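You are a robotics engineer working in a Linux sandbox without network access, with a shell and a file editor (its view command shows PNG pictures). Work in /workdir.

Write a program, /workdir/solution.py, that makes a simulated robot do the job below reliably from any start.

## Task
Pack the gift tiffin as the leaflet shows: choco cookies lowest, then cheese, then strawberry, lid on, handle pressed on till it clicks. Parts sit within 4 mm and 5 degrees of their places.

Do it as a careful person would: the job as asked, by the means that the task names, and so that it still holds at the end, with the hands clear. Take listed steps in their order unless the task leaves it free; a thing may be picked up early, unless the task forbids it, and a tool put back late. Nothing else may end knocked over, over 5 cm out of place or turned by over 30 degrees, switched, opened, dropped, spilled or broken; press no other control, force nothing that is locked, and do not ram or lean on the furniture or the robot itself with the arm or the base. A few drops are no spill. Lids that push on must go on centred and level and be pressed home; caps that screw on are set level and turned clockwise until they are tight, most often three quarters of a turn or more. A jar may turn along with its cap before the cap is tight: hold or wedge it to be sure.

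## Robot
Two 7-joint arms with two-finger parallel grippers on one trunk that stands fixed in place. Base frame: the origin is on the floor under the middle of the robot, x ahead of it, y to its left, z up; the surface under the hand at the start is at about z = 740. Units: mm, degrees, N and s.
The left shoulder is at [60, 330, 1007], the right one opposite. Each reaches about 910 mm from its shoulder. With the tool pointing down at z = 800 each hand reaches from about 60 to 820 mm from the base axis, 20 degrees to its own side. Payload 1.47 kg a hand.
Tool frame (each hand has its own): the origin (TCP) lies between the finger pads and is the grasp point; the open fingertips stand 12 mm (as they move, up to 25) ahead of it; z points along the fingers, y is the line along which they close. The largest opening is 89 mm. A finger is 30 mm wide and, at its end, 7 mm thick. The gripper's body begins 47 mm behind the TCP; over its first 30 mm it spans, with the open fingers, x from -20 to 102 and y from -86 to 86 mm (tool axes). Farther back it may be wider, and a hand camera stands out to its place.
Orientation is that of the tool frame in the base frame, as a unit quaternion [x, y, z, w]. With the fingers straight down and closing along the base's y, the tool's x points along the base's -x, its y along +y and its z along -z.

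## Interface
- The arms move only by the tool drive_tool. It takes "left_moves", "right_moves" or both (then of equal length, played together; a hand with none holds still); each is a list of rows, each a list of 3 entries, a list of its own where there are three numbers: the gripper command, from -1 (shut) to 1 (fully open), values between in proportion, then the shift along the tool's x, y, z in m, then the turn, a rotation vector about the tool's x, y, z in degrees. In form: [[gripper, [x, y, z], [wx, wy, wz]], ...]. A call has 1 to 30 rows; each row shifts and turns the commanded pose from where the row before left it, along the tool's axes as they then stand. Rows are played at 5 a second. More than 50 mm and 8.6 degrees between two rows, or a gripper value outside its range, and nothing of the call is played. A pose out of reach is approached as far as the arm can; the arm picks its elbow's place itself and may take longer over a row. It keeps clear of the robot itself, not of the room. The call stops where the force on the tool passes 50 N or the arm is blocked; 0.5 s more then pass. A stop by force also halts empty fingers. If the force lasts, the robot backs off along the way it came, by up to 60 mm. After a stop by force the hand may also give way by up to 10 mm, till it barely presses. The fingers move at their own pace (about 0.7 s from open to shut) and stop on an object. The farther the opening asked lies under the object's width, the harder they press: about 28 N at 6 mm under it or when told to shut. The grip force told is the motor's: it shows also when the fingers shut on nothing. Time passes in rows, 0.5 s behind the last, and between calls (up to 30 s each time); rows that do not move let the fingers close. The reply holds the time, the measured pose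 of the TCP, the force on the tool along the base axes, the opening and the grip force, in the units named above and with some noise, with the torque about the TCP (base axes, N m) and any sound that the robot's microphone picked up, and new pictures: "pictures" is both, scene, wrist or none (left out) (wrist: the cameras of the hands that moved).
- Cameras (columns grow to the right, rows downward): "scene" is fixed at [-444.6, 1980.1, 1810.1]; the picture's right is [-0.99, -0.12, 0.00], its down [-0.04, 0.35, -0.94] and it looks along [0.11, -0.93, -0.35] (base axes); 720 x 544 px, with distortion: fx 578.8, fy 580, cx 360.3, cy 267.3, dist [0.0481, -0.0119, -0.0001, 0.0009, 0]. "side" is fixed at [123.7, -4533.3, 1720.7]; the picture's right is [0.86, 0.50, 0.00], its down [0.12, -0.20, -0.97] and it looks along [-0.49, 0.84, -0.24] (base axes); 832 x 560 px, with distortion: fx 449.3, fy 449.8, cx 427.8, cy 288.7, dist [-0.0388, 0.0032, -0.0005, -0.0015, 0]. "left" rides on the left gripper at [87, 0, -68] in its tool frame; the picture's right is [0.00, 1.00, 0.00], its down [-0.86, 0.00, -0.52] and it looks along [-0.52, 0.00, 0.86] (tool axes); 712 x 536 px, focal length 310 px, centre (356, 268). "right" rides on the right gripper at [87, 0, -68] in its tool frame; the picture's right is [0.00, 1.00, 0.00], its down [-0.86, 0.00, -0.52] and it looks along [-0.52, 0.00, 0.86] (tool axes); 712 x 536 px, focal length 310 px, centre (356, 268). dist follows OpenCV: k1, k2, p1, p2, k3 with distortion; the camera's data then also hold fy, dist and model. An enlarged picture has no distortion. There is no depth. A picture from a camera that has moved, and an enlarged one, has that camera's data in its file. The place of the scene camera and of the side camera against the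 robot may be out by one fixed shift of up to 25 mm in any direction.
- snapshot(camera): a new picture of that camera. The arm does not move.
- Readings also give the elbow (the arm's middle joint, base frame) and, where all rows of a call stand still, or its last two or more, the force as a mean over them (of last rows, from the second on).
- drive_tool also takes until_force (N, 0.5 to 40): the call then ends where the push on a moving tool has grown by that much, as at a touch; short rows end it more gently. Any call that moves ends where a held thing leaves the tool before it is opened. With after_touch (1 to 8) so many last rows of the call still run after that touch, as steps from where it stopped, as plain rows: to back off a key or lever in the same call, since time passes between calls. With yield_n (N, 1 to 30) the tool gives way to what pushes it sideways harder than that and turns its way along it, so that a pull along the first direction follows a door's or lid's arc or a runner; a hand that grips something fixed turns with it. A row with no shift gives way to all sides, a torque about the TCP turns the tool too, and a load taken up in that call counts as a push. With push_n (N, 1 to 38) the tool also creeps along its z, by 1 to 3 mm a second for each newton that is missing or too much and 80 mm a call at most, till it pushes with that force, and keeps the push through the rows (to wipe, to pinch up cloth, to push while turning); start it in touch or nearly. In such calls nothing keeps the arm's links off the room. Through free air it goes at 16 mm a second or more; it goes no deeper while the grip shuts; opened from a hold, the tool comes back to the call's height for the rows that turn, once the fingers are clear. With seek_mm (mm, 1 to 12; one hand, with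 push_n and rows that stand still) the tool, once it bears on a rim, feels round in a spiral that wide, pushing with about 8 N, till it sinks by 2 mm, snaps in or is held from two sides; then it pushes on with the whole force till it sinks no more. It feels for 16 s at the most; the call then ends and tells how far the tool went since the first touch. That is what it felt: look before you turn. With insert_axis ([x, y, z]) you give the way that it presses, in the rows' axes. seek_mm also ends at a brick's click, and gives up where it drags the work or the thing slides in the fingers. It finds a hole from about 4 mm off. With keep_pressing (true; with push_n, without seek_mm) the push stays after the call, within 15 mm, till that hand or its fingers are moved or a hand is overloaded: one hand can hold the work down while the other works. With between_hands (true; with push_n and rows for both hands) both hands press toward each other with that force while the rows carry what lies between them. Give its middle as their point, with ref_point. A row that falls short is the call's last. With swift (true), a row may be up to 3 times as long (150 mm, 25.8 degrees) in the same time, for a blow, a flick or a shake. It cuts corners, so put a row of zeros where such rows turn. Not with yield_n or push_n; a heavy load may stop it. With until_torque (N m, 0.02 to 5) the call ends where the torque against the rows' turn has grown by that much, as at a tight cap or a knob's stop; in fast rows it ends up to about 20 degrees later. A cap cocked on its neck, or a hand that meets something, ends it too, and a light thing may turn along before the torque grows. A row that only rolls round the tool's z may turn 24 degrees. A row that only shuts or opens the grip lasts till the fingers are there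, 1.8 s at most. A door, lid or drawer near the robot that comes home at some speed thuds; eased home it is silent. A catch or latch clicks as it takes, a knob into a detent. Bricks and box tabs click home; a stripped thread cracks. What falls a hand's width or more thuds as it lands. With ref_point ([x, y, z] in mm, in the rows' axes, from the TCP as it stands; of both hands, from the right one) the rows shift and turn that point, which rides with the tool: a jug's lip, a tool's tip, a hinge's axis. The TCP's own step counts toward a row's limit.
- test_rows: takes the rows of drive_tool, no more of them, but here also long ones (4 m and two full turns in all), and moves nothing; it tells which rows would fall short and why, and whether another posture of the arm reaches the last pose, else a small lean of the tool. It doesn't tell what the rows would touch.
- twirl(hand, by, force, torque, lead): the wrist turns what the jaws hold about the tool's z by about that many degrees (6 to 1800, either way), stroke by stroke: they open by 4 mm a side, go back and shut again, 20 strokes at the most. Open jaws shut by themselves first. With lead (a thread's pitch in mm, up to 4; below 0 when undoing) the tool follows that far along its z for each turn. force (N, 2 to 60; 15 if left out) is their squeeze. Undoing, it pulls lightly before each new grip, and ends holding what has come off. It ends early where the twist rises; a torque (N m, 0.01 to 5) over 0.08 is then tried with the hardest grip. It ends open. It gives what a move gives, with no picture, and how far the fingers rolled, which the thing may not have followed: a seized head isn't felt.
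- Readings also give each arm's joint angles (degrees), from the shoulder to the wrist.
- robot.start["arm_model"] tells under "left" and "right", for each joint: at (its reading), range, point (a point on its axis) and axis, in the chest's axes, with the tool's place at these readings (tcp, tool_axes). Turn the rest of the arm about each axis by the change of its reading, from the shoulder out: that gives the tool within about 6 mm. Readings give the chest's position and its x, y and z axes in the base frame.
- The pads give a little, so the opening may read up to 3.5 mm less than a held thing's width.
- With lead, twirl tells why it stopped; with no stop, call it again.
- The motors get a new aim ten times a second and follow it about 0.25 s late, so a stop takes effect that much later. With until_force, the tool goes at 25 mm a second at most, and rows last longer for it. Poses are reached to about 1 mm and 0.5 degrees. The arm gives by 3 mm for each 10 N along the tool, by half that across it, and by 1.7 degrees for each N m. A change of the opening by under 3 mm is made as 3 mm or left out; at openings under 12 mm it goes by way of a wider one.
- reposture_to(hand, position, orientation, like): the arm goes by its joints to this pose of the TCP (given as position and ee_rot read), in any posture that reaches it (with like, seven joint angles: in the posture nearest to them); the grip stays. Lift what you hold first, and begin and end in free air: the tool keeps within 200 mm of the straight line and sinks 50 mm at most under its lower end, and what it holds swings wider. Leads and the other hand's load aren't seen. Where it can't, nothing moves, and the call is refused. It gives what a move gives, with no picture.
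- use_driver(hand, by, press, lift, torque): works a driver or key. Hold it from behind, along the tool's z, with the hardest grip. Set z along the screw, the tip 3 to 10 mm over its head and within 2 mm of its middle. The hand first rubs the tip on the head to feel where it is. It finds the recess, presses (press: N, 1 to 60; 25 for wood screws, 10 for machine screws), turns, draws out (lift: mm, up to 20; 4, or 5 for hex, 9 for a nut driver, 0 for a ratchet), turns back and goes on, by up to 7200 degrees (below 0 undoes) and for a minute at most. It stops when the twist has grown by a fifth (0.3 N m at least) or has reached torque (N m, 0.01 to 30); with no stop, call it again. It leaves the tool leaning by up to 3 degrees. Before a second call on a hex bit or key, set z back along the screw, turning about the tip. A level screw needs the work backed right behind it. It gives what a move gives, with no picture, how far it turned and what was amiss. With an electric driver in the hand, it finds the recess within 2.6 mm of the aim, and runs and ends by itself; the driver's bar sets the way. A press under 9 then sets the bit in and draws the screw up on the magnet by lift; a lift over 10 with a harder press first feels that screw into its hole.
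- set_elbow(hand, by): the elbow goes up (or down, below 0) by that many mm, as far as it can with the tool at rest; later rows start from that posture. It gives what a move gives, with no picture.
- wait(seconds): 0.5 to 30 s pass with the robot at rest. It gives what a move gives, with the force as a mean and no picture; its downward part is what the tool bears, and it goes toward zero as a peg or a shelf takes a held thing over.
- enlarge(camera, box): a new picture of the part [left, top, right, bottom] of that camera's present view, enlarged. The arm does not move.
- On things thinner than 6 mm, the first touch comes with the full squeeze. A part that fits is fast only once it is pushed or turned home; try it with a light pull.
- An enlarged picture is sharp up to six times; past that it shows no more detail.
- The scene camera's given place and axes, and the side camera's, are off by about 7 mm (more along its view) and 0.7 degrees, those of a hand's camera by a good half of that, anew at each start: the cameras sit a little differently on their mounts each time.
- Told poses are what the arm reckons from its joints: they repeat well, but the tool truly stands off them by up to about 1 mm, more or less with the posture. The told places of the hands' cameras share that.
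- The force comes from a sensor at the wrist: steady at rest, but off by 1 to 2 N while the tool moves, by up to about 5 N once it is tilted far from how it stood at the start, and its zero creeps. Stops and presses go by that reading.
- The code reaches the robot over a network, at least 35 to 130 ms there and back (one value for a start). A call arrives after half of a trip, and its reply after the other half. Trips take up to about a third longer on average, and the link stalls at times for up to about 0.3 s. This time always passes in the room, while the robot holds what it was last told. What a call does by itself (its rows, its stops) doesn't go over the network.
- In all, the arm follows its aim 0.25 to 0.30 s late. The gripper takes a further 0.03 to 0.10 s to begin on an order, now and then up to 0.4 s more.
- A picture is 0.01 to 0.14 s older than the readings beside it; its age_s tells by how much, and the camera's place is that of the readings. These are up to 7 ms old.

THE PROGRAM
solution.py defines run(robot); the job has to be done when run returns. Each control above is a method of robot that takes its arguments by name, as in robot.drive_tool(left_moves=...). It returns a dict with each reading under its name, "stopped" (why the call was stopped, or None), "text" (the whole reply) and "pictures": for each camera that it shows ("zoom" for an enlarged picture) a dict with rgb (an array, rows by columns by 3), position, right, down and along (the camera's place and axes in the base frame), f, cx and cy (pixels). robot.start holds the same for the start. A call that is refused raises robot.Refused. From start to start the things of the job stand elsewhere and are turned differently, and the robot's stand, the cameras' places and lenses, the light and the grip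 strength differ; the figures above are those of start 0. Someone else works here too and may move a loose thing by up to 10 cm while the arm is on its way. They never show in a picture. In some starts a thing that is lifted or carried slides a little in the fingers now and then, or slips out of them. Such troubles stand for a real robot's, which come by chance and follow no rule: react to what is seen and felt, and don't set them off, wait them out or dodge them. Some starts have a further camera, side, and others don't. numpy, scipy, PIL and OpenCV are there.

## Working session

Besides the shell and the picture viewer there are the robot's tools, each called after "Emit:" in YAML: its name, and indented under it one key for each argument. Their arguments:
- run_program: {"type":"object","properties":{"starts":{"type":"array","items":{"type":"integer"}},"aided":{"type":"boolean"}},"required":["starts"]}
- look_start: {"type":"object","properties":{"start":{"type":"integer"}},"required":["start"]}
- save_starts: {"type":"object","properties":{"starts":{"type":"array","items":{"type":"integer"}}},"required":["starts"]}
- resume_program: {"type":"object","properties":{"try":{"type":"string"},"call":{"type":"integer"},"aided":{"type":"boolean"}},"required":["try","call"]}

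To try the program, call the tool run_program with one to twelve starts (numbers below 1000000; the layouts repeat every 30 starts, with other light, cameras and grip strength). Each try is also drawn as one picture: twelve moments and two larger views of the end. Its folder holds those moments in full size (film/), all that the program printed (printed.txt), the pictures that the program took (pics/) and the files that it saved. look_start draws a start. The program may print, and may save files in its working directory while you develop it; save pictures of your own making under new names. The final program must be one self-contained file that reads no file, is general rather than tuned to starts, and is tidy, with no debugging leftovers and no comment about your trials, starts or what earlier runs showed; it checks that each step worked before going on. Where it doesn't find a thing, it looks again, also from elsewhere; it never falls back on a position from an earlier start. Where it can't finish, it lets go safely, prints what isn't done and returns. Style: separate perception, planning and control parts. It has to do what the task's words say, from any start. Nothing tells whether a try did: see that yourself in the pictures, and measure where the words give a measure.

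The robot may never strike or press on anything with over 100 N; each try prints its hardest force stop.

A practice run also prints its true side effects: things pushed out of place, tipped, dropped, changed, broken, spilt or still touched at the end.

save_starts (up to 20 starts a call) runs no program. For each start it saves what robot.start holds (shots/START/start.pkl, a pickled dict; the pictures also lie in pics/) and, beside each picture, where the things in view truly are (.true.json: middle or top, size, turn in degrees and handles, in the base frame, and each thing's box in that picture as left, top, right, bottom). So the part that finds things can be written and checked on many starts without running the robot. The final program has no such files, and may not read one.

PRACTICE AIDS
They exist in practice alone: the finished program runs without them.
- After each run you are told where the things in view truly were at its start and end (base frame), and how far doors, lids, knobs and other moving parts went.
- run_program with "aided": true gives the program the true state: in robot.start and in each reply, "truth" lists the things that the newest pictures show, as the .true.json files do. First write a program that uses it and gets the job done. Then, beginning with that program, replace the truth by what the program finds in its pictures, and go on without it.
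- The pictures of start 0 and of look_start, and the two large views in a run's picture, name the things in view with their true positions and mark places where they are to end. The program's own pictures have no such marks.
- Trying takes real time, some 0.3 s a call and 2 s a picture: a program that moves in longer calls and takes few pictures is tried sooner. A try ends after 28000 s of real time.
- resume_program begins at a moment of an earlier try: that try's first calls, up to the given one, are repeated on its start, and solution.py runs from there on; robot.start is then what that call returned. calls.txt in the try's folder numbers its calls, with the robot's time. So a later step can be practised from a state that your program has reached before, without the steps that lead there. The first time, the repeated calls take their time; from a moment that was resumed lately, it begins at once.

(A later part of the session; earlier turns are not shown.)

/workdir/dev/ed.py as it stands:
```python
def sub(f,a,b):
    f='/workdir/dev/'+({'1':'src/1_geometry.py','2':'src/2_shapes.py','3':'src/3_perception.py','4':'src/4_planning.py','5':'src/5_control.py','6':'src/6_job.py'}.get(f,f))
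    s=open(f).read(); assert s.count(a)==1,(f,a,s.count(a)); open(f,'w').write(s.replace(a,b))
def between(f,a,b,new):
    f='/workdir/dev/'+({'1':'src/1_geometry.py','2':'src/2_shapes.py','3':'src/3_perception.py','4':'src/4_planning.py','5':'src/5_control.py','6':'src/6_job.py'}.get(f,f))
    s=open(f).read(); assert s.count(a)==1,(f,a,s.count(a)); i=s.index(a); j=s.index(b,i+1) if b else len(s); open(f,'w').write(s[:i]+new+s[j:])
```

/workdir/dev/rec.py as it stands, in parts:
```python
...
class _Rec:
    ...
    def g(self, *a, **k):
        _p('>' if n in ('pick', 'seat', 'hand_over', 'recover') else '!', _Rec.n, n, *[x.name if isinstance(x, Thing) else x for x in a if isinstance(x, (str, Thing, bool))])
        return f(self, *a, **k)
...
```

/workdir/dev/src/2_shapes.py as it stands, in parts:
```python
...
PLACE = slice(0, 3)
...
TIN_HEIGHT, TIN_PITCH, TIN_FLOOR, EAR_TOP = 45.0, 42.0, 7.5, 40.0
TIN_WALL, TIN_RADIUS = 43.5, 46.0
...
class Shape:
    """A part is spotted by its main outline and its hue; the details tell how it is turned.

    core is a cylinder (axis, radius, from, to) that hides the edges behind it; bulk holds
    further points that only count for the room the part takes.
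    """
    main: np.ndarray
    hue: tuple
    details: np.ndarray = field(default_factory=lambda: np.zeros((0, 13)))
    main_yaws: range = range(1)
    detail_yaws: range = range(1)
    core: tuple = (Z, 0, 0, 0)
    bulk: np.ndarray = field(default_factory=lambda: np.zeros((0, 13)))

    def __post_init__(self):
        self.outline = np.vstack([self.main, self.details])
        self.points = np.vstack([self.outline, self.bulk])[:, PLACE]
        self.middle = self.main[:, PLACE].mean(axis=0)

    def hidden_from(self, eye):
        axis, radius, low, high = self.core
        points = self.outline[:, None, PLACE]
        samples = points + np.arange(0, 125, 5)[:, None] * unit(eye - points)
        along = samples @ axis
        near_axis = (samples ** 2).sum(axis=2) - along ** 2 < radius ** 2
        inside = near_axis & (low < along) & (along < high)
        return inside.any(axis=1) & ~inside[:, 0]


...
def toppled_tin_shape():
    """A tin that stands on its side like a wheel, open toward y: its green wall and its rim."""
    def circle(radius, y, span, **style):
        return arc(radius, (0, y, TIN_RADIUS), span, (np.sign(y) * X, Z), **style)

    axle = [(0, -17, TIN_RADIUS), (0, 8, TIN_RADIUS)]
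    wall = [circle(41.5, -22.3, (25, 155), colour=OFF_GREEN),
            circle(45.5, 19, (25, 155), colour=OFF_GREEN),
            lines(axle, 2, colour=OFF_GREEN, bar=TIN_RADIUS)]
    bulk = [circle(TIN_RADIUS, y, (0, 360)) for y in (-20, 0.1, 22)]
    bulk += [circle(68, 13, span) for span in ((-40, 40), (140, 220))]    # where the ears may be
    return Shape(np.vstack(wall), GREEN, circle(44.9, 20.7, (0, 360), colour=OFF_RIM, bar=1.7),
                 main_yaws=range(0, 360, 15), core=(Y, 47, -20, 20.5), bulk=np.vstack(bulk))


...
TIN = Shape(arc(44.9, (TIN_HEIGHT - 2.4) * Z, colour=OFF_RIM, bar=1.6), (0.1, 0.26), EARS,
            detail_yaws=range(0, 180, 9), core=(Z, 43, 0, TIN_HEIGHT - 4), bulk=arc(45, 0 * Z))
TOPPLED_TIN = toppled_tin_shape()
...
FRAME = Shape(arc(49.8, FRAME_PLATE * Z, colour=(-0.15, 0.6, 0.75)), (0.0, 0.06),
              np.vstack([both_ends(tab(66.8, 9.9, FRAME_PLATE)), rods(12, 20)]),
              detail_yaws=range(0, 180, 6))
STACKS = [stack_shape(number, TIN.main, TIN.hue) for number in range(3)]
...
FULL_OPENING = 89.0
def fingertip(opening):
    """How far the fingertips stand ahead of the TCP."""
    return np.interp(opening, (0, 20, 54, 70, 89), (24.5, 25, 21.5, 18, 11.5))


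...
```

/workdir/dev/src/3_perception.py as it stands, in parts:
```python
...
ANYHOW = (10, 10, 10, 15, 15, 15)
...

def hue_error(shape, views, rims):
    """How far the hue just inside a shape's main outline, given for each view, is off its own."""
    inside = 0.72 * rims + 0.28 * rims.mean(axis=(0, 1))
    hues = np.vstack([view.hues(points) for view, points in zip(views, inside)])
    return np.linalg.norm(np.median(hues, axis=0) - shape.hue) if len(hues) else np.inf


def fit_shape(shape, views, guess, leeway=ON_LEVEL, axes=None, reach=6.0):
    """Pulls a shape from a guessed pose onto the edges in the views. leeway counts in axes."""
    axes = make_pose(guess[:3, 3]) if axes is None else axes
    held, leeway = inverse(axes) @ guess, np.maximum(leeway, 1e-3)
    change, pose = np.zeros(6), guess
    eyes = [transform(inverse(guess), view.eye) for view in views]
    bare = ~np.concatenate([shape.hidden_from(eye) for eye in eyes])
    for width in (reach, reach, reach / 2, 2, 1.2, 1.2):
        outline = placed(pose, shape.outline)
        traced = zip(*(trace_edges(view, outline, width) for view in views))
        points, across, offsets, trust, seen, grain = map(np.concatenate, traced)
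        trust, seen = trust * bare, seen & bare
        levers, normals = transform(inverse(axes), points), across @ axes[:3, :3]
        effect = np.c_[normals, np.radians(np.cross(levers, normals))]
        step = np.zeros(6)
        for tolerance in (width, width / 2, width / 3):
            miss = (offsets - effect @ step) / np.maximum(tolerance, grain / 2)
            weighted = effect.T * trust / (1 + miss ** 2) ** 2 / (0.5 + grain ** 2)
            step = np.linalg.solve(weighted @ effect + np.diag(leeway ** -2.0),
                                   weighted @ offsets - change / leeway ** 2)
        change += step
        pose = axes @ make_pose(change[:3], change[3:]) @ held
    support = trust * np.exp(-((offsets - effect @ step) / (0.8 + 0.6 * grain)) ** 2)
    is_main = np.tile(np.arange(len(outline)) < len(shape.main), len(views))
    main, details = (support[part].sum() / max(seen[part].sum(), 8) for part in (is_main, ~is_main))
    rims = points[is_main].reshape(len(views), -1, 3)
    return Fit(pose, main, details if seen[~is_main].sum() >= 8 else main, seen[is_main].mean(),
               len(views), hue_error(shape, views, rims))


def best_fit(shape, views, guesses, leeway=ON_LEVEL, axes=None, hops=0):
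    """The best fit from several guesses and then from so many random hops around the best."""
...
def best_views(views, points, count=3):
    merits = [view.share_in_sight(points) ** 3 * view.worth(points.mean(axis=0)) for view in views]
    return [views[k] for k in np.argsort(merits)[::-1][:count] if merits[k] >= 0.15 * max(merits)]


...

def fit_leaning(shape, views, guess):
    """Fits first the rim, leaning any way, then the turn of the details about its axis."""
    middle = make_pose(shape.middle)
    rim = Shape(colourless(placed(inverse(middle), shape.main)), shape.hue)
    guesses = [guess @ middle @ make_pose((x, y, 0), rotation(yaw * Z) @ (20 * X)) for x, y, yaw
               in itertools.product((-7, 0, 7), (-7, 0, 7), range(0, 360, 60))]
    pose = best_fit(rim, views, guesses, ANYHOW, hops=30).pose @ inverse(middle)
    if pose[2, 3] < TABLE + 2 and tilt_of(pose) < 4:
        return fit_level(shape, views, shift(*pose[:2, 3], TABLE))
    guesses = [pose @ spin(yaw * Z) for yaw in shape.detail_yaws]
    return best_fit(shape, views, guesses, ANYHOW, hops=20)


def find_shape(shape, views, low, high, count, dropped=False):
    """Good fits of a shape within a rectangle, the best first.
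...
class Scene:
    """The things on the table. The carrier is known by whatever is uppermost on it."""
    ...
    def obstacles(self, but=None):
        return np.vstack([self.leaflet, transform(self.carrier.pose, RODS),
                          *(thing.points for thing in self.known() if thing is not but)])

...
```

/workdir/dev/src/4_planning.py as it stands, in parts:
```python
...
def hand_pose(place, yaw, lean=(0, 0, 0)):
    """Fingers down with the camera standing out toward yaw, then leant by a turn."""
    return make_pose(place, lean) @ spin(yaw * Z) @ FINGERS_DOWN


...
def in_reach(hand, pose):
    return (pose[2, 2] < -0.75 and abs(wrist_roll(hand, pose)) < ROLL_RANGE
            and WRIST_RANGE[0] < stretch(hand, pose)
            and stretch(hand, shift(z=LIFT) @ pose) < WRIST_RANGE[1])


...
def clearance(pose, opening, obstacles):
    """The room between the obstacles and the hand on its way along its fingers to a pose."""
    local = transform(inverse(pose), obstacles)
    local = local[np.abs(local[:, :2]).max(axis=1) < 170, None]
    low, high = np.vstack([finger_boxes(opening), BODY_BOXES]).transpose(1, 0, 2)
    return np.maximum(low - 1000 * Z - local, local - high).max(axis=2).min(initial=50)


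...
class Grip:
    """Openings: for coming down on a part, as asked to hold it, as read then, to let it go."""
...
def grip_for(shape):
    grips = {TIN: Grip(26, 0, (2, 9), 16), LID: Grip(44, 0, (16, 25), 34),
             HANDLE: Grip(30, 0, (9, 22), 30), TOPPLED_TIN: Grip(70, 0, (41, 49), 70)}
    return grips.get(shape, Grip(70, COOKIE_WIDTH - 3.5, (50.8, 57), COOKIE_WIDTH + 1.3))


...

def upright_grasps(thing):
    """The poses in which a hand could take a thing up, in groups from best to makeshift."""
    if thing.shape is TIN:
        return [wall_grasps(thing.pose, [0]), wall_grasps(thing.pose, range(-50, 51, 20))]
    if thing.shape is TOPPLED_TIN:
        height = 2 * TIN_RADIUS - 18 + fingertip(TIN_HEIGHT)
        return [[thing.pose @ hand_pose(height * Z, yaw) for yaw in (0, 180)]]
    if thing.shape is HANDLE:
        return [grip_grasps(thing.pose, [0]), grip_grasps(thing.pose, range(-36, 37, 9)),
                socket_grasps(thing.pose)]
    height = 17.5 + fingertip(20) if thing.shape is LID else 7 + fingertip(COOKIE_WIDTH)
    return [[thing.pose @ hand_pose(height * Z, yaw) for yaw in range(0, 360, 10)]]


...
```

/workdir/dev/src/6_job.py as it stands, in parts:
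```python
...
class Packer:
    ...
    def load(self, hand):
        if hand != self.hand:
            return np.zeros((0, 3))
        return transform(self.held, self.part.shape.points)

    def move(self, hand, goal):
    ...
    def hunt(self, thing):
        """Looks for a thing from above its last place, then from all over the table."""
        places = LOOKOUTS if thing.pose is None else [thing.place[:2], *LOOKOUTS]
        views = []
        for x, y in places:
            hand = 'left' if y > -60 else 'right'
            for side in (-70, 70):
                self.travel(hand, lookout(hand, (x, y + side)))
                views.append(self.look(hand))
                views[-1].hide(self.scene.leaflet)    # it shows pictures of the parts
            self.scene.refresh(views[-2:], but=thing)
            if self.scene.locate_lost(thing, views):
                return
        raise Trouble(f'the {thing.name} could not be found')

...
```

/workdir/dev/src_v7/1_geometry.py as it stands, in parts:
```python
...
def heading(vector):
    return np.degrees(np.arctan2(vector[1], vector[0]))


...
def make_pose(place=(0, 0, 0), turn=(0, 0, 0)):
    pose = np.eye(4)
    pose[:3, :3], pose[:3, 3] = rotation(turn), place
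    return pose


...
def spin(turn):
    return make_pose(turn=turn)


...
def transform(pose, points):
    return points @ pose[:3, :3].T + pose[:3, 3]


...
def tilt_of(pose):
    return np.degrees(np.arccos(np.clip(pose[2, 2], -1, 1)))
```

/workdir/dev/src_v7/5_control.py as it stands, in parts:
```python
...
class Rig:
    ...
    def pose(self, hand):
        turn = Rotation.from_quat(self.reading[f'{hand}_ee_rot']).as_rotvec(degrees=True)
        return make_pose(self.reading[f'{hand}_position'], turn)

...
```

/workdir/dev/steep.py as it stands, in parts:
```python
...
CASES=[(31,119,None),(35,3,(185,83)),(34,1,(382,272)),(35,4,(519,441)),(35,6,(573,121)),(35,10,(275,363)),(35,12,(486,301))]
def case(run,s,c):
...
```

```bash
cd /workdir/dev; cat > t8.py <<'E'
from ed import *
sub('2','''    further points that only count for the room the part takes.
''','''    further points that only count for the room the part takes. The hue is read at the points of
    skin, or else just inside the main outline.
''')
sub('2','''    bulk: np.ndarray = field(default_factory=lambda: np.zeros((0, 13)))
''','''    bulk: np.ndarray = field(default_factory=lambda: np.zeros((0, 13)))
    skin: np.ndarray = None
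''')
sub('2','''core=(Y, 47, -20, 20.5), bulk=np.vstack(bulk))
''','''core=(Y, 47, -20, 20.5), bulk=np.vstack(bulk),
                 skin=circle(45, 3, (50, 130))[:, PLACE])
''')
sub('3','''def hue_error(shape, views, rims):
    """How far the hue just inside a shape's main outline, given for each view, is off its own."""
    inside = 0.72 * rims + 0.28 * rims.mean(axis=(0, 1))
''','''def hue_error(shape, views, pose, rims):
    """How far the hue is off a shape's own; rims is its main outline as each view sees it."""
    inside = 0.72 * rims + 0.28 * rims.mean(axis=(0, 1))
    if shape.skin is not None:
        inside = [transform(pose, shape.skin)] * len(views)
''')
sub('3','hue_error(shape, views, rims))','hue_error(shape, views, pose, rims))')
sub('3','''def fit_leaning(shape, views, guess):
    """Fits first the rim, leaning any way, then the turn of the details about its axis."""
''','''def fit_details(shape, views, guess):
    """Fits a leaning shape of which only the turn about its axis is still unknown."""
    guesses = [guess @ spin(yaw * Z) for yaw in shape.detail_yaws]
    return best_fit(shape, views, guesses, ANYHOW, hops=20)


def fit_leaning(shape, views, guess):
    """Fits a round shape that leans a little, first by its rim alone."""
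''')
sub('3','''    guesses = [pose @ spin(yaw * Z) for yaw in shape.detail_yaws]
    return best_fit(shape, views, guesses, ANYHOW, hops=20)
''','''    return fit_details(shape, views, pose)
''')
sub('4','''        height = 2 * TIN_RADIUS - 18 + fingertip(TIN_HEIGHT)
        return [[thing.pose @ hand_pose(height * Z, yaw) for yaw in (0, 180)]]
''','''        return [wheel_grasps(thing.pose, (-turn, turn)) for turn in range(0, 41, 8)]
''')
sub('4','''def upright_grasps(thing):
''','''def wheel_grasps(tin, turns):
    """Grasps across the foot and the rim of a toppled tin, at turns from its top."""
    radius = TIN_RADIUS - 18 + fingertip(TIN_HEIGHT)
    return [tin @ make_pose(TIN_RADIUS * Z, turn * Y) @ hand_pose(radius * Z, yaw)
            for turn, yaw in itertools.product(turns, (0, 180))]


def upright_grasps(thing):
''')
sub('4','TOPPLED_TIN: Grip(70, 0, (41, 49), 70)','TOPPLED_TIN: Grip(58, 0, (41, 49), 58)')
sub('6','''            for side in (-70, 70):
''','''            if hand != self.hand:
                self.rig.asked[hand] = FULL_OPENING
            for side in (-55, 55):
''')
E
python t8.py; python - <<'E'
from steep import *
FR={1:(441,354,32,1),4:(593,435,-110,0),6:(488,102,-93,0),12:(488,225,7,1),119:(541,99,69,-1)}
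for C in CASES:
    if C[1] not in FR: continue
    vs,t=case(*C); c=np.array(t['centre']); f=find_shape(TOPPLED_TIN,vs[:2],c[:2]-130,c[:2]+130,2,True)
    if not f: print(C,'none'); continue
    f=f[0]; S=Scene(); x,y,a,n=FR[C[1]]; S.carrier.pose=make_pose((x,y,740),a*Z); S.carrier.shape=FRAME if n<0 else STACKS[n]
    th=S.tins[0]; out=[]; P=f.pose@make_pose((0,-22.5,46),-90*X); g=fit_details(TIN,best_views(vs[:2],transform(P,TIN.points)),P)
    for th.shape,th.pose in ((TOPPLED_TIN,f.pose),(TIN,g.pose)):
        G=[p for gr in (upright_grasps,leaning_grasps) for ps in gr(th) for p in ps]
        ok=[(clearance(p,grip_for(th.shape).ready,S.obstacles(th)),180-tilt_of(p)) for p in G if in_reach('left',p)]
        out.append('%d reach, best room %.0f at tilt %.0f; least tilt %.0f'%(len(ok),*max(ok,default=(0,0)),min(180-tilt_of(p) for p in G)))
    print(C[1],t['tilt'],'hue %.2f'%f.hue_error,*out,'| TIN %.2f %.2f hue %.2f yaw %.0f/%d ear z %.2f'%(g.main,g.details,g.hue_error,heading(g.pose[:,0]),t['yaw'],g.pose[2,0]),sep=' | ')
E
```

```text
(31, 119, None) none
1 | 66 | hue 0.09 | 148 reach, best room 2 at tilt 39; least tilt 23 | 4 reach, best room 47 at tilt 41; least tilt 41 | | TIN 0.92 0.67 hue 0.02 yaw 145/-35 ear z -0.10
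4 | 53 | hue 0.05 | 96 reach, best room 10 at tilt 38; least tilt 37 | 18 reach, best room 27 at tilt 41; least tilt 28 | | TIN 0.98 0.80 hue 0.00 yaw -105/-104 ear z -0.15
6 | 40 | hue 0.07 | 0 reach, best room 0 at tilt 0; least tilt 50 | 70 reach, best room 50 at tilt 40; least tilt 13 | | TIN 0.97 0.69 hue 0.03 yaw -62/117 ear z -0.24
12 | 76 | hue 0.18 | 78 reach, best room 4 at tilt 17; least tilt 15 | 0 reach, best room 0 at tilt 0; least tilt 50 | | TIN 0.93 0.80 hue 0.09 yaw 1/-179 ear z -0.11
```

```bash
cd /workdir/dev; ls; wc -l src/*.py; diff -ru src_v7 src | head -500
```

```text
a.png
b.png
base.py
bc.py
bh.py
bhue.py
bs.py
bs2.py
build.sh
c.png
cache_30.pkl
cache_31.pkl
cache_32.pkl
cache_33.pkl
cache_34.pkl
cache_35.pkl
cache_36.pkl
cache_37.pkl
cache_38.pkl
cache_39.pkl
cache_40.pkl
cache_41.pkl
cal1.pkl
cal1.py
cal2.py
calerr.pkl
cases.py
cerr.py
colours.py
common.py
dims.py
dr.py
drops.py
e.py
e1.py
e2.py
e3.py
e4.py
e5.py
ed.py
edge.py
ev.py
exp_drop.py
geo.py
handles.png
held.pkl
hue.py
inj1.py
inj2.py
inj3.py
inj4.py
inj_res.py
kin.py
lay.py
lg.sh
lib.py
log.txt
mc.py
mont.py
o1
o1.txt
o2
o2.txt
offs.py
out
rec.py
regress.py
rel.py
replay.py
res.py
rl.py
side.pkl
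side.py
solution_clean_029.py
src
src_v1
src_v2
src_v3
src_v4
src_v5
src_v6
src_v7
steep.py
t1.py
t2.py
t3.py
t4.py
t45.py
t5.py
t6.py
t7.py
t8.py
t_cal.py
t_cal2.py
t_cal3.py
t_cal4.py
t_held.py
t_rods.py
t_rods2.py
t_rods3.py
t_rods4.py
tile.py
tk.py
tl.py
tp.py
tpad.py
tz.py
x1.py
x2.py
   85 src/1_geometry.py
  212 src/2_shapes.py
  589 src/3_perception.py
  398 src/4_planning.py
  149 src/5_control.py
  450 src/6_job.py
 1883 total
diff -ru src_v7/2_shapes.py src/2_shapes.py
--- src_v7/2_shapes.py	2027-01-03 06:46:35.706911987 +0000
+++ src/2_shapes.py	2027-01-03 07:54:58.512189274 +0000
@@ -7,12 +7,13 @@
 OUTWARD = slice(6, 9)     # of a square edge, to tell whether it is hidden; else zeros
 BAR = slice(9, 10)        # the radius of the round bar whose side the edge is; else zero
 COLOUR = slice(10, 13)    # the change across it: brightness, red over green, green over blue
-ANY_COLOUR = (0, 0, 0)
+ANY_COLOUR, OFF_GREEN, OFF_RIM = (0, 0, 0), (0.05, 1, -0.15), (0.94, 0.12, 0.32)
 
 # Heights count from a part's underside. A hue is (red over green, green over blue).
-TABLE, TABLE_HUE = 740.0, (0.21, 0.32)
+TABLE, TABLE_HUE, GREEN = 740.0, (0.21, 0.32), (-0.7, 0.49)
 FRAME_PLATE, ROD_TOP, ROD_OFFSET = 4.0, 161.0, 57.0
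-TIN_HEIGHT, TIN_PITCH, TIN_FLOOR, TIN_WALL, EAR_TOP = 45.0, 42.0, 7.5, 43.5, 40.0
+TIN_HEIGHT, TIN_PITCH, TIN_FLOOR, EAR_TOP = 45.0, 42.0, 7.5, 40.0
+TIN_WALL, TIN_RADIUS = 43.5, 46.0
 COOKIE_HEIGHT, COOKIE_TOP, COOKIE_WIDTH = 24.5, 27.5, 53.5
 LID_PLUG, LID_HEIGHT = 6.0, 33.0
 HANDLE_LEG, GRIP_RADIUS, SOCKET_DEPTH = 58.0, 9.0, 14.0
@@ -77,7 +78,8 @@
     """A part is spotted by its main outline and its hue; the details tell how it is turned.
 
     core is a cylinder (axis, radius, from, to) that hides the edges behind it; bulk holds
-    further points that only count for the room the part takes.
+    further points that only count for the room the part takes. The hue is read at the points of
+    skin, or else just inside the main outline.
     """
     main: np.ndarray
     hue: tuple
@@ -86,6 +88,7 @@
     detail_yaws: range = range(1)
     core: tuple = (Z, 0, 0, 0)
     bulk: np.ndarray = field(default_factory=lambda: np.zeros((0, 13)))
+    skin: np.ndarray = None
 
     def __post_init__(self):
         self.outline = np.vstack([self.main, self.details])
@@ -109,6 +112,27 @@
                  bulk=arc(26, 0 * Z))
 
 
+def toppled_tin_shape():
+    """A tin that stands on its side like a wheel, open toward y: its green wall and its rim."""
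+    def circle(radius, y, span, **style):
+        return arc(radius, (0, y, TIN_RADIUS), span, (np.sign(y) * X, Z), **style)
+
+    axle = [(0, -17, TIN_RADIUS), (0, 8, TIN_RADIUS)]
+    wall = [circle(41.5, -22.3, (25, 155), colour=OFF_GREEN),
+            circle(45.5, 19, (25, 155), colour=OFF_GREEN),
+            lines(axle, 2, colour=OFF_GREEN, bar=TIN_RADIUS)]
+    bulk = [circle(TIN_RADIUS, y, (0, 360)) for y in (-20, 0.1, 22)]
+    bulk += [circle(68, 13, span) for span in ((-40, 40), (140, 220))]    # where the ears may be
+    return Shape(np.vstack(wall), GREEN, circle(44.9, 20.7, (0, 360), colour=OFF_RIM, bar=1.7),
+                 main_yaws=range(0, 360, 15), core=(Y, 47, -20, 20.5), bulk=np.vstack(bulk),
+                 skin=circle(45, 3, (50, 130))[:, PLACE])
+
+
+def tipped(angle):
+    """The stance of a toppled tin that leans by an angle toward its foot."""
+    return shift(y=-20) @ spin(angle * X) @ shift(y=20)
+
+
 def tin_level(number):
     return FRAME_PLATE + number * TIN_PITCH
 
@@ -128,10 +152,10 @@
 
 
 EARS = both_ends(tab(68, 9, EAR_TOP), arc(5.3, (ROD_OFFSET, 0, EAR_TOP), step=2))
-TIN = Shape(arc(44.9, (TIN_HEIGHT - 2.4) * Z, colour=(0.94, 0.12, 0.32), bar=1.6), (0.1, 0.26),
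-            EARS, detail_yaws=range(0, 180, 9), core=(Z, 43, 0, TIN_HEIGHT - 4),
-            bulk=arc(45, 0 * Z))
-LID = Shape(arc(47, (LID_PLUG + 1.5) * Z, colour=(0.05, 1, -0.15)), (-0.7, 0.49),
+TIN = Shape(arc(44.9, (TIN_HEIGHT - 2.4) * Z, colour=OFF_RIM, bar=1.6), (0.1, 0.26), EARS,
+            detail_yaws=range(0, 180, 9), core=(Z, 43, 0, TIN_HEIGHT - 4), bulk=arc(45, 0 * Z))
+TOPPLED_TIN = toppled_tin_shape()
+LID = Shape(arc(47, (LID_PLUG + 1.5) * Z, colour=OFF_GREEN), GREEN,
             arc(9.9, (LID_HEIGHT - 2.3) * Z, outward=(-1, -0.75), step=1.5,
                 colour=(0.3, -0.7, 0.6)),
             bulk=arc(41, 0 * Z))
@@ -151,6 +175,7 @@
                          block((ROD_OFFSET, 0, 10.5 - HANDLE_LEG), (12.4, 12.4, 20.6))),
                range(0, 180, 10), range(0, 360, 180), (X, GRIP_RADIUS, -33, 33))
 LYING, STANDING = make_pose(GRIP_RADIUS * Z, 90 * X), shift(z=HANDLE_LEG)    # of the handle
+TIPPING = tipped(38)    # let go like this, a toppled tin sinks onto its foot
 REST = Shape(lines([(-75, -30, 12), (75, -30, 12), (75, 30, 12), (-75, 30, 12), (-75, -30, 12)],
                    colour=(-0.85, 0, -0.5)), (0.29, 0.57), main_yaws=range(0, 180, 5),
              bulk=both_ends(arc(3, (ROD_OFFSET, 0, 25)),
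diff -ru src_v7/3_perception.py src/3_perception.py
--- src_v7/3_perception.py	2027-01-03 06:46:35.707082770 +0000
+++ src/3_perception.py	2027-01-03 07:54:58.512643123 +0000
@@ -46,9 +46,10 @@
 
     def hide(self, points):
         """Marks what lies behind a convex body as out of sight."""
-        hull = cv2.convexHull(self.project(points).round().astype(np.int32))
-        cv2.fillConvexPoly(self.open, hull, 0)
-        cv2.polylines(self.open, [hull], True, 0, 6)
+        if len(points):
+            hull = cv2.convexHull(self.project(points).round().astype(np.int32))
+            cv2.fillConvexPoly(self.open, hull, 0)
+            cv2.polylines(self.open, [hull], True, 0, 6)
 
     def hide_boxes(self, pose, boxes):
         for box in boxes:
@@ -174,6 +175,7 @@
     main: float
     details: float
     in_sight: float
+    views: int
     hue_error: float
 
     @property
@@ -211,9 +213,11 @@
     return points, across, offsets, trust, seen, np.full(len(points), grain)
 
 
-def hue_error(shape, views, rims):
-    """How far the hue just inside a shape's main outline, given for each view, is off its own."""
+def hue_error(shape, views, pose, rims):
+    """How far the hue is off a shape's own; rims is its main outline as each view sees it."""
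     inside = 0.72 * rims + 0.28 * rims.mean(axis=(0, 1))
+    if shape.skin is not None:
+        inside = [transform(pose, shape.skin)] * len(views)
     hues = np.vstack([view.hues(points) for view, points in zip(views, inside)])
     return np.linalg.norm(np.median(hues, axis=0) - shape.hue) if len(hues) else np.inf
 
@@ -245,7 +249,7 @@
     main, details = (support[part].sum() / max(seen[part].sum(), 8) for part in (is_main, ~is_main))
     rims = points[is_main].reshape(len(views), -1, 3)
     return Fit(pose, main, details if seen[~is_main].sum() >= 8 else main, seen[is_main].mean(),
-               hue_error(shape, views, rims))
+               len(views), hue_error(shape, views, pose, rims))
 
 
 def best_fit(shape, views, guesses, leeway=ON_LEVEL, axes=None, hops=0):
@@ -288,7 +292,8 @@
 def spot_shape(shape, views, low, high, stances, count):
     """The likeliest poses of a shape within a rectangle of the table, in any of the stances."""
     cell = 1.5 if shape.hue == TIN.hue else 2.5
-    half = int((np.linalg.norm(shape.main[:, :2], axis=1).max() + 10) / cell)
+    spread = np.vstack([transform(stance, shape.main[:, PLACE])[:, :2] for stance in stances])
+    half = int((np.linalg.norm(spread, axis=1).max() + 10) / cell)
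     scores, kinds, poses = [], [], []
     for stance in stances:
         slopes = edge_map(views, np.subtract(low, half * cell), np.add(high, half * cell),
@@ -328,8 +333,22 @@
     return best_fit(shape, views, guesses, ANYHOW, hops=20)
 
 
+def fit_toppled(shape, views, guess):
+    """Fits a tin that stands on the edge of its foot, however far it leans."""
+    axes = guess @ shift(y=-20) @ spin(-tilt_of(guess) * X)
+    guesses = [axes @ make_pose((x, y + lean, 0), lean * X) @ inverse(axes) @ guess
+               for x, y, lean in itertools.product((-9, 0, 9), repeat=3)]
+    return best_fit(shape, views, guesses, (10, 10, 1, 10, 0, 10), axes, hops=40)
+
+
+def fit_details(shape, views, guess):
+    """Fits a leaning shape of which only the turn about its axis is still unknown."""
+    guesses = [guess @ spin(yaw * Z) for yaw in shape.detail_yaws]
+    return best_fit(shape, views, guesses, ANYHOW, hops=20)
+
+
 def fit_leaning(shape, views, guess):
-    """Fits first the rim, leaning any way, then the turn of the details about its axis."""
+    """Fits a round shape that leans a little, first by its rim alone."""
     middle = make_pose(shape.middle)
     rim = Shape(colourless(placed(inverse(middle), shape.main)), shape.hue)
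     guesses = [guess @ middle @ make_pose((x, y, 0), rotation(yaw * Z) @ (20 * X)) for x, y, yaw
@@ -337,22 +356,29 @@
     pose = best_fit(rim, views, guesses, ANYHOW, hops=30).pose @ inverse(middle)
     if pose[2, 3] < TABLE + 2 and tilt_of(pose) < 4:
         return fit_level(shape, views, shift(*pose[:2, 3], TABLE))
-    guesses = [pose @ spin(yaw * Z) for yaw in shape.detail_yaws]
-    return best_fit(shape, views, guesses, ANYHOW, hops=20)
+    return fit_details(shape, views, pose)
 
 
 def find_shape(shape, views, low, high, count, dropped=False):
-    """Good fits of a shape within a rectangle, the best first. A dropped one may lean on others."""
+    """Good fits of a shape within a rectangle, the best first.
+
+    A dropped part may lean or have toppled; that is believed only if two views show it.
+    """
     searches = {fit_level: [STANDING if shape is HANDLE else np.eye(4)]}
     if shape is HANDLE:
         searches[fit_lying] = [shift(z=level) @ LYING for level in (0, 8, 16)]
+    elif shape is TOPPLED_TIN:
+        searches = {fit_toppled: [tipped(angle) for angle in (0, 22, 44)]}
     elif dropped and shape in (TIN, LID):
         searches[fit_leaning] = [shift(z=level) for level in (5, 15, 30, 45)]
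-    fits = [(fitter(shape, best_views(views, transform(guess, shape.points)), guess), fitter)
-            for fitter, stances in searches.items()
-            for guess in spot_shape(shape, views, low, high, stances, count)]
-    fits.sort(key=lambda pair: 0.1 * (pair[1] is fit_leaning) - pair[0].score)
-    return [fit for fit, _ in fits if fit.good]
+    rated = []
+    for fitter, stances in searches.items():
+        for guess in spot_shape(shape, views, low, high, stances, count):
+            fit = fitter(shape, best_views(views, transform(guess, shape.points)), guess)
+            doubtful = dropped and (fitter is fit_leaning or shape is TOPPLED_TIN)
+            if fit.good and (fit.views * fit.in_sight > 1.5 or not doubtful):
+                rated.append((fit.score - 0.1 * doubtful, fit))
+    return [fit for _, fit in sorted(rated, key=lambda pair: -pair[0])]
 
 
 def find_leaflet(spots):
@@ -515,6 +541,14 @@
                 return True
         return False
 
+    def locate_lost(self, thing, views):
+        """Seeks a thing anywhere, a tin also on its side; tells whether it was found."""
+        for shape in (TOPPLED_TIN, TIN) if thing in self.tins else (thing.shape,):
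+            thing.shape = shape
+            if self.locate(thing, views, anywhere=True):
+                return True
+        return False
+
     def measure_carrier(self, carrier, views):
         """Measures a carrier by its rods, also if it has been moved; tells whether it was seen."""
         fit = measure_rods(carrier, views)
diff -ru src_v7/4_planning.py src/4_planning.py
--- src_v7/4_planning.py	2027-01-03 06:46:35.707136269 +0000
+++ src/4_planning.py	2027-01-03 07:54:58.512940139 +0000
@@ -139,7 +139,7 @@
 
 def grip_for(shape):
     grips = {TIN: Grip(26, 0, (2, 9), 16), LID: Grip(44, 0, (16, 25), 34),
-             HANDLE: Grip(30, 0, (9, 22), 30)}
+             HANDLE: Grip(30, 0, (9, 22), 30), TOPPLED_TIN: Grip(58, 0, (41, 49), 58)}
     return grips.get(shape, Grip(70, COOKIE_WIDTH - 3.5, (50.8, 57), COOKIE_WIDTH + 1.3))
 
 
@@ -169,10 +169,19 @@
             for side, flip, turn in itertools.product((0, 180), (0, 180), turns)]
 
 
+def wheel_grasps(tin, turns):
+    """Grasps across the foot and the rim of a toppled tin, at turns from its top."""
+    radius = TIN_RADIUS - 18 + fingertip(TIN_HEIGHT)
+    return [tin @ make_pose(TIN_RADIUS * Z, turn * Y) @ hand_pose(radius * Z, yaw)
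+            for turn, yaw in itertools.product(turns, (0, 180))]
+
+
 def upright_grasps(thing):
     """The poses in which a hand could take a thing up, in groups from best to makeshift."""
     if thing.shape is TIN:
         return [wall_grasps(thing.pose, [0]), wall_grasps(thing.pose, range(-50, 51, 20))]
+    if thing.shape is TOPPLED_TIN:
+        return [wheel_grasps(thing.pose, (-turn, turn)) for turn in range(0, 41, 8)]
     if thing.shape is HANDLE:
         return [grip_grasps(thing.pose, [0]), grip_grasps(thing.pose, range(-36, 37, 9)),
                 socket_grasps(thing.pose)]
@@ -215,6 +224,8 @@
 
 def seatings(part, held, scene):
     """The poses of the hand that bring a part, held so, to its seat."""
+    if part.shape is TOPPLED_TIN:
+        return []
     if part.shape in COOKIES.values():    # the fingers have to stay upright to fit into the tin
         if tilt_of(FINGERS_DOWN @ held) > 4:
             return []
@@ -284,7 +295,8 @@
     room = np.array([np.linalg.norm(obstacles[:, :2] - spot, axis=1).min() for spot in spots])
     room = np.c_[room, spots - scene.table[0], scene.table[1] - spots].min(axis=1)
     merit = np.minimum(room, 130) - 0.02 * np.linalg.norm(spots - (450, 0), axis=1)
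-    stances = [STANDING, LYING, LYING @ spin(180 * Z)] if part.shape is HANDLE else [np.eye(4)]
+    stances = {HANDLE: [STANDING, LYING, LYING @ spin(180 * Z)],
+               TOPPLED_TIN: [TIPPING]}.get(part.shape, [np.eye(4)])
     resting = min(stances, key=lambda stance: (stance @ inverse(held))[2, 2])
     footprint = transform(resting, part.shape.points)[:, :2]
     middle = (footprint.min(axis=0) + footprint.max(axis=0)) / 2
@@ -321,6 +333,14 @@
 
 # ---- Routes ---------------------------------------------------------------------------
 
+def plan_lift(part, grasp, carrier):
+    """Waypoints that raise a part. One that lies against the carrier first has to clear its ears."""
+    if part.apart_from(carrier) < 50 or cdist(part.points[:, :2], carrier.points[:, :2]).min() > 6:
+        return [shift(z=LIFT) @ grasp]
+    away = 28 * unit((part.place - carrier.place)[:2])
+    return [shift(*away, height) @ grasp for height in (6, LIFT)]
+
+
 def travel_height(pose, load):
     """The height of the TCP at which the hand and its load pass over all that is on the table."""
     if not len(load):
diff -ru src_v7/6_job.py src/6_job.py
--- src_v7/6_job.py	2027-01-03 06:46:35.707169262 +0000
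+++ src/6_job.py	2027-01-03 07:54:58.513077131 +0000
@@ -40,8 +40,7 @@
 
     def look(self, hand, at=None):
         view = self.rig.look(hand, at)
-        if hand == self.hand:
-            view.hide(transform(view.tool, self.load(hand)))
+        view.hide(transform(view.tool, self.load(hand)))
         return view
 
     def look_from_side(self, points):
@@ -77,13 +76,17 @@
     def hunt(self, thing):
         """Looks for a thing from above its last place, then from all over the table."""
         places = LOOKOUTS if thing.pose is None else [thing.place[:2], *LOOKOUTS]
+        views = []
         for x, y in places:
-            hand, views = 'left' if y > -60 else 'right', []
-            for side in (-70, 70):
+            hand = 'left' if y > -60 else 'right'
+            if hand != self.hand:
+                self.rig.asked[hand] = FULL_OPENING
+            for side in (-55, 55):
                 self.travel(hand, lookout(hand, (x, y + side)))
                 views.append(self.look(hand))
-            self.scene.refresh(views, but=thing)
-            if self.scene.locate(thing, views, anywhere=True):
+                views[-1].hide(self.scene.leaflet)    # it shows pictures of the parts
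+            self.scene.refresh(views[-2:], but=thing)
+            if self.scene.locate_lost(thing, views):
                 return
         raise Trouble(f'the {thing.name} could not be found')
 
@@ -156,7 +159,7 @@
         self.hand, self.part, self.held = hand, part, inverse(relation)
         scene.on_table.remove(part)
         part.pressed = False
-        rig.glide({hand: [shift(z=LIFT) @ grasp]}, 12)
+        rig.glide({hand: plan_lift(part, grasp, scene.carrier)}, 12)
         scene.refresh([self.check_load()])
 
     def note_released(self, tool):
@@ -372,6 +375,7 @@
         rig.act('wait', seconds=0.5)
         if self.hand and not self.holds(self.hand, part.shape):
             self.note_released(rig.pose(self.hand))
+            self.scene.carrier.sure = False    # the falling part may have knocked it
         for hand in HANDS:
             if hand != self.hand and rig.asked[hand] < release:
                 rig.grip(hand, release)
```

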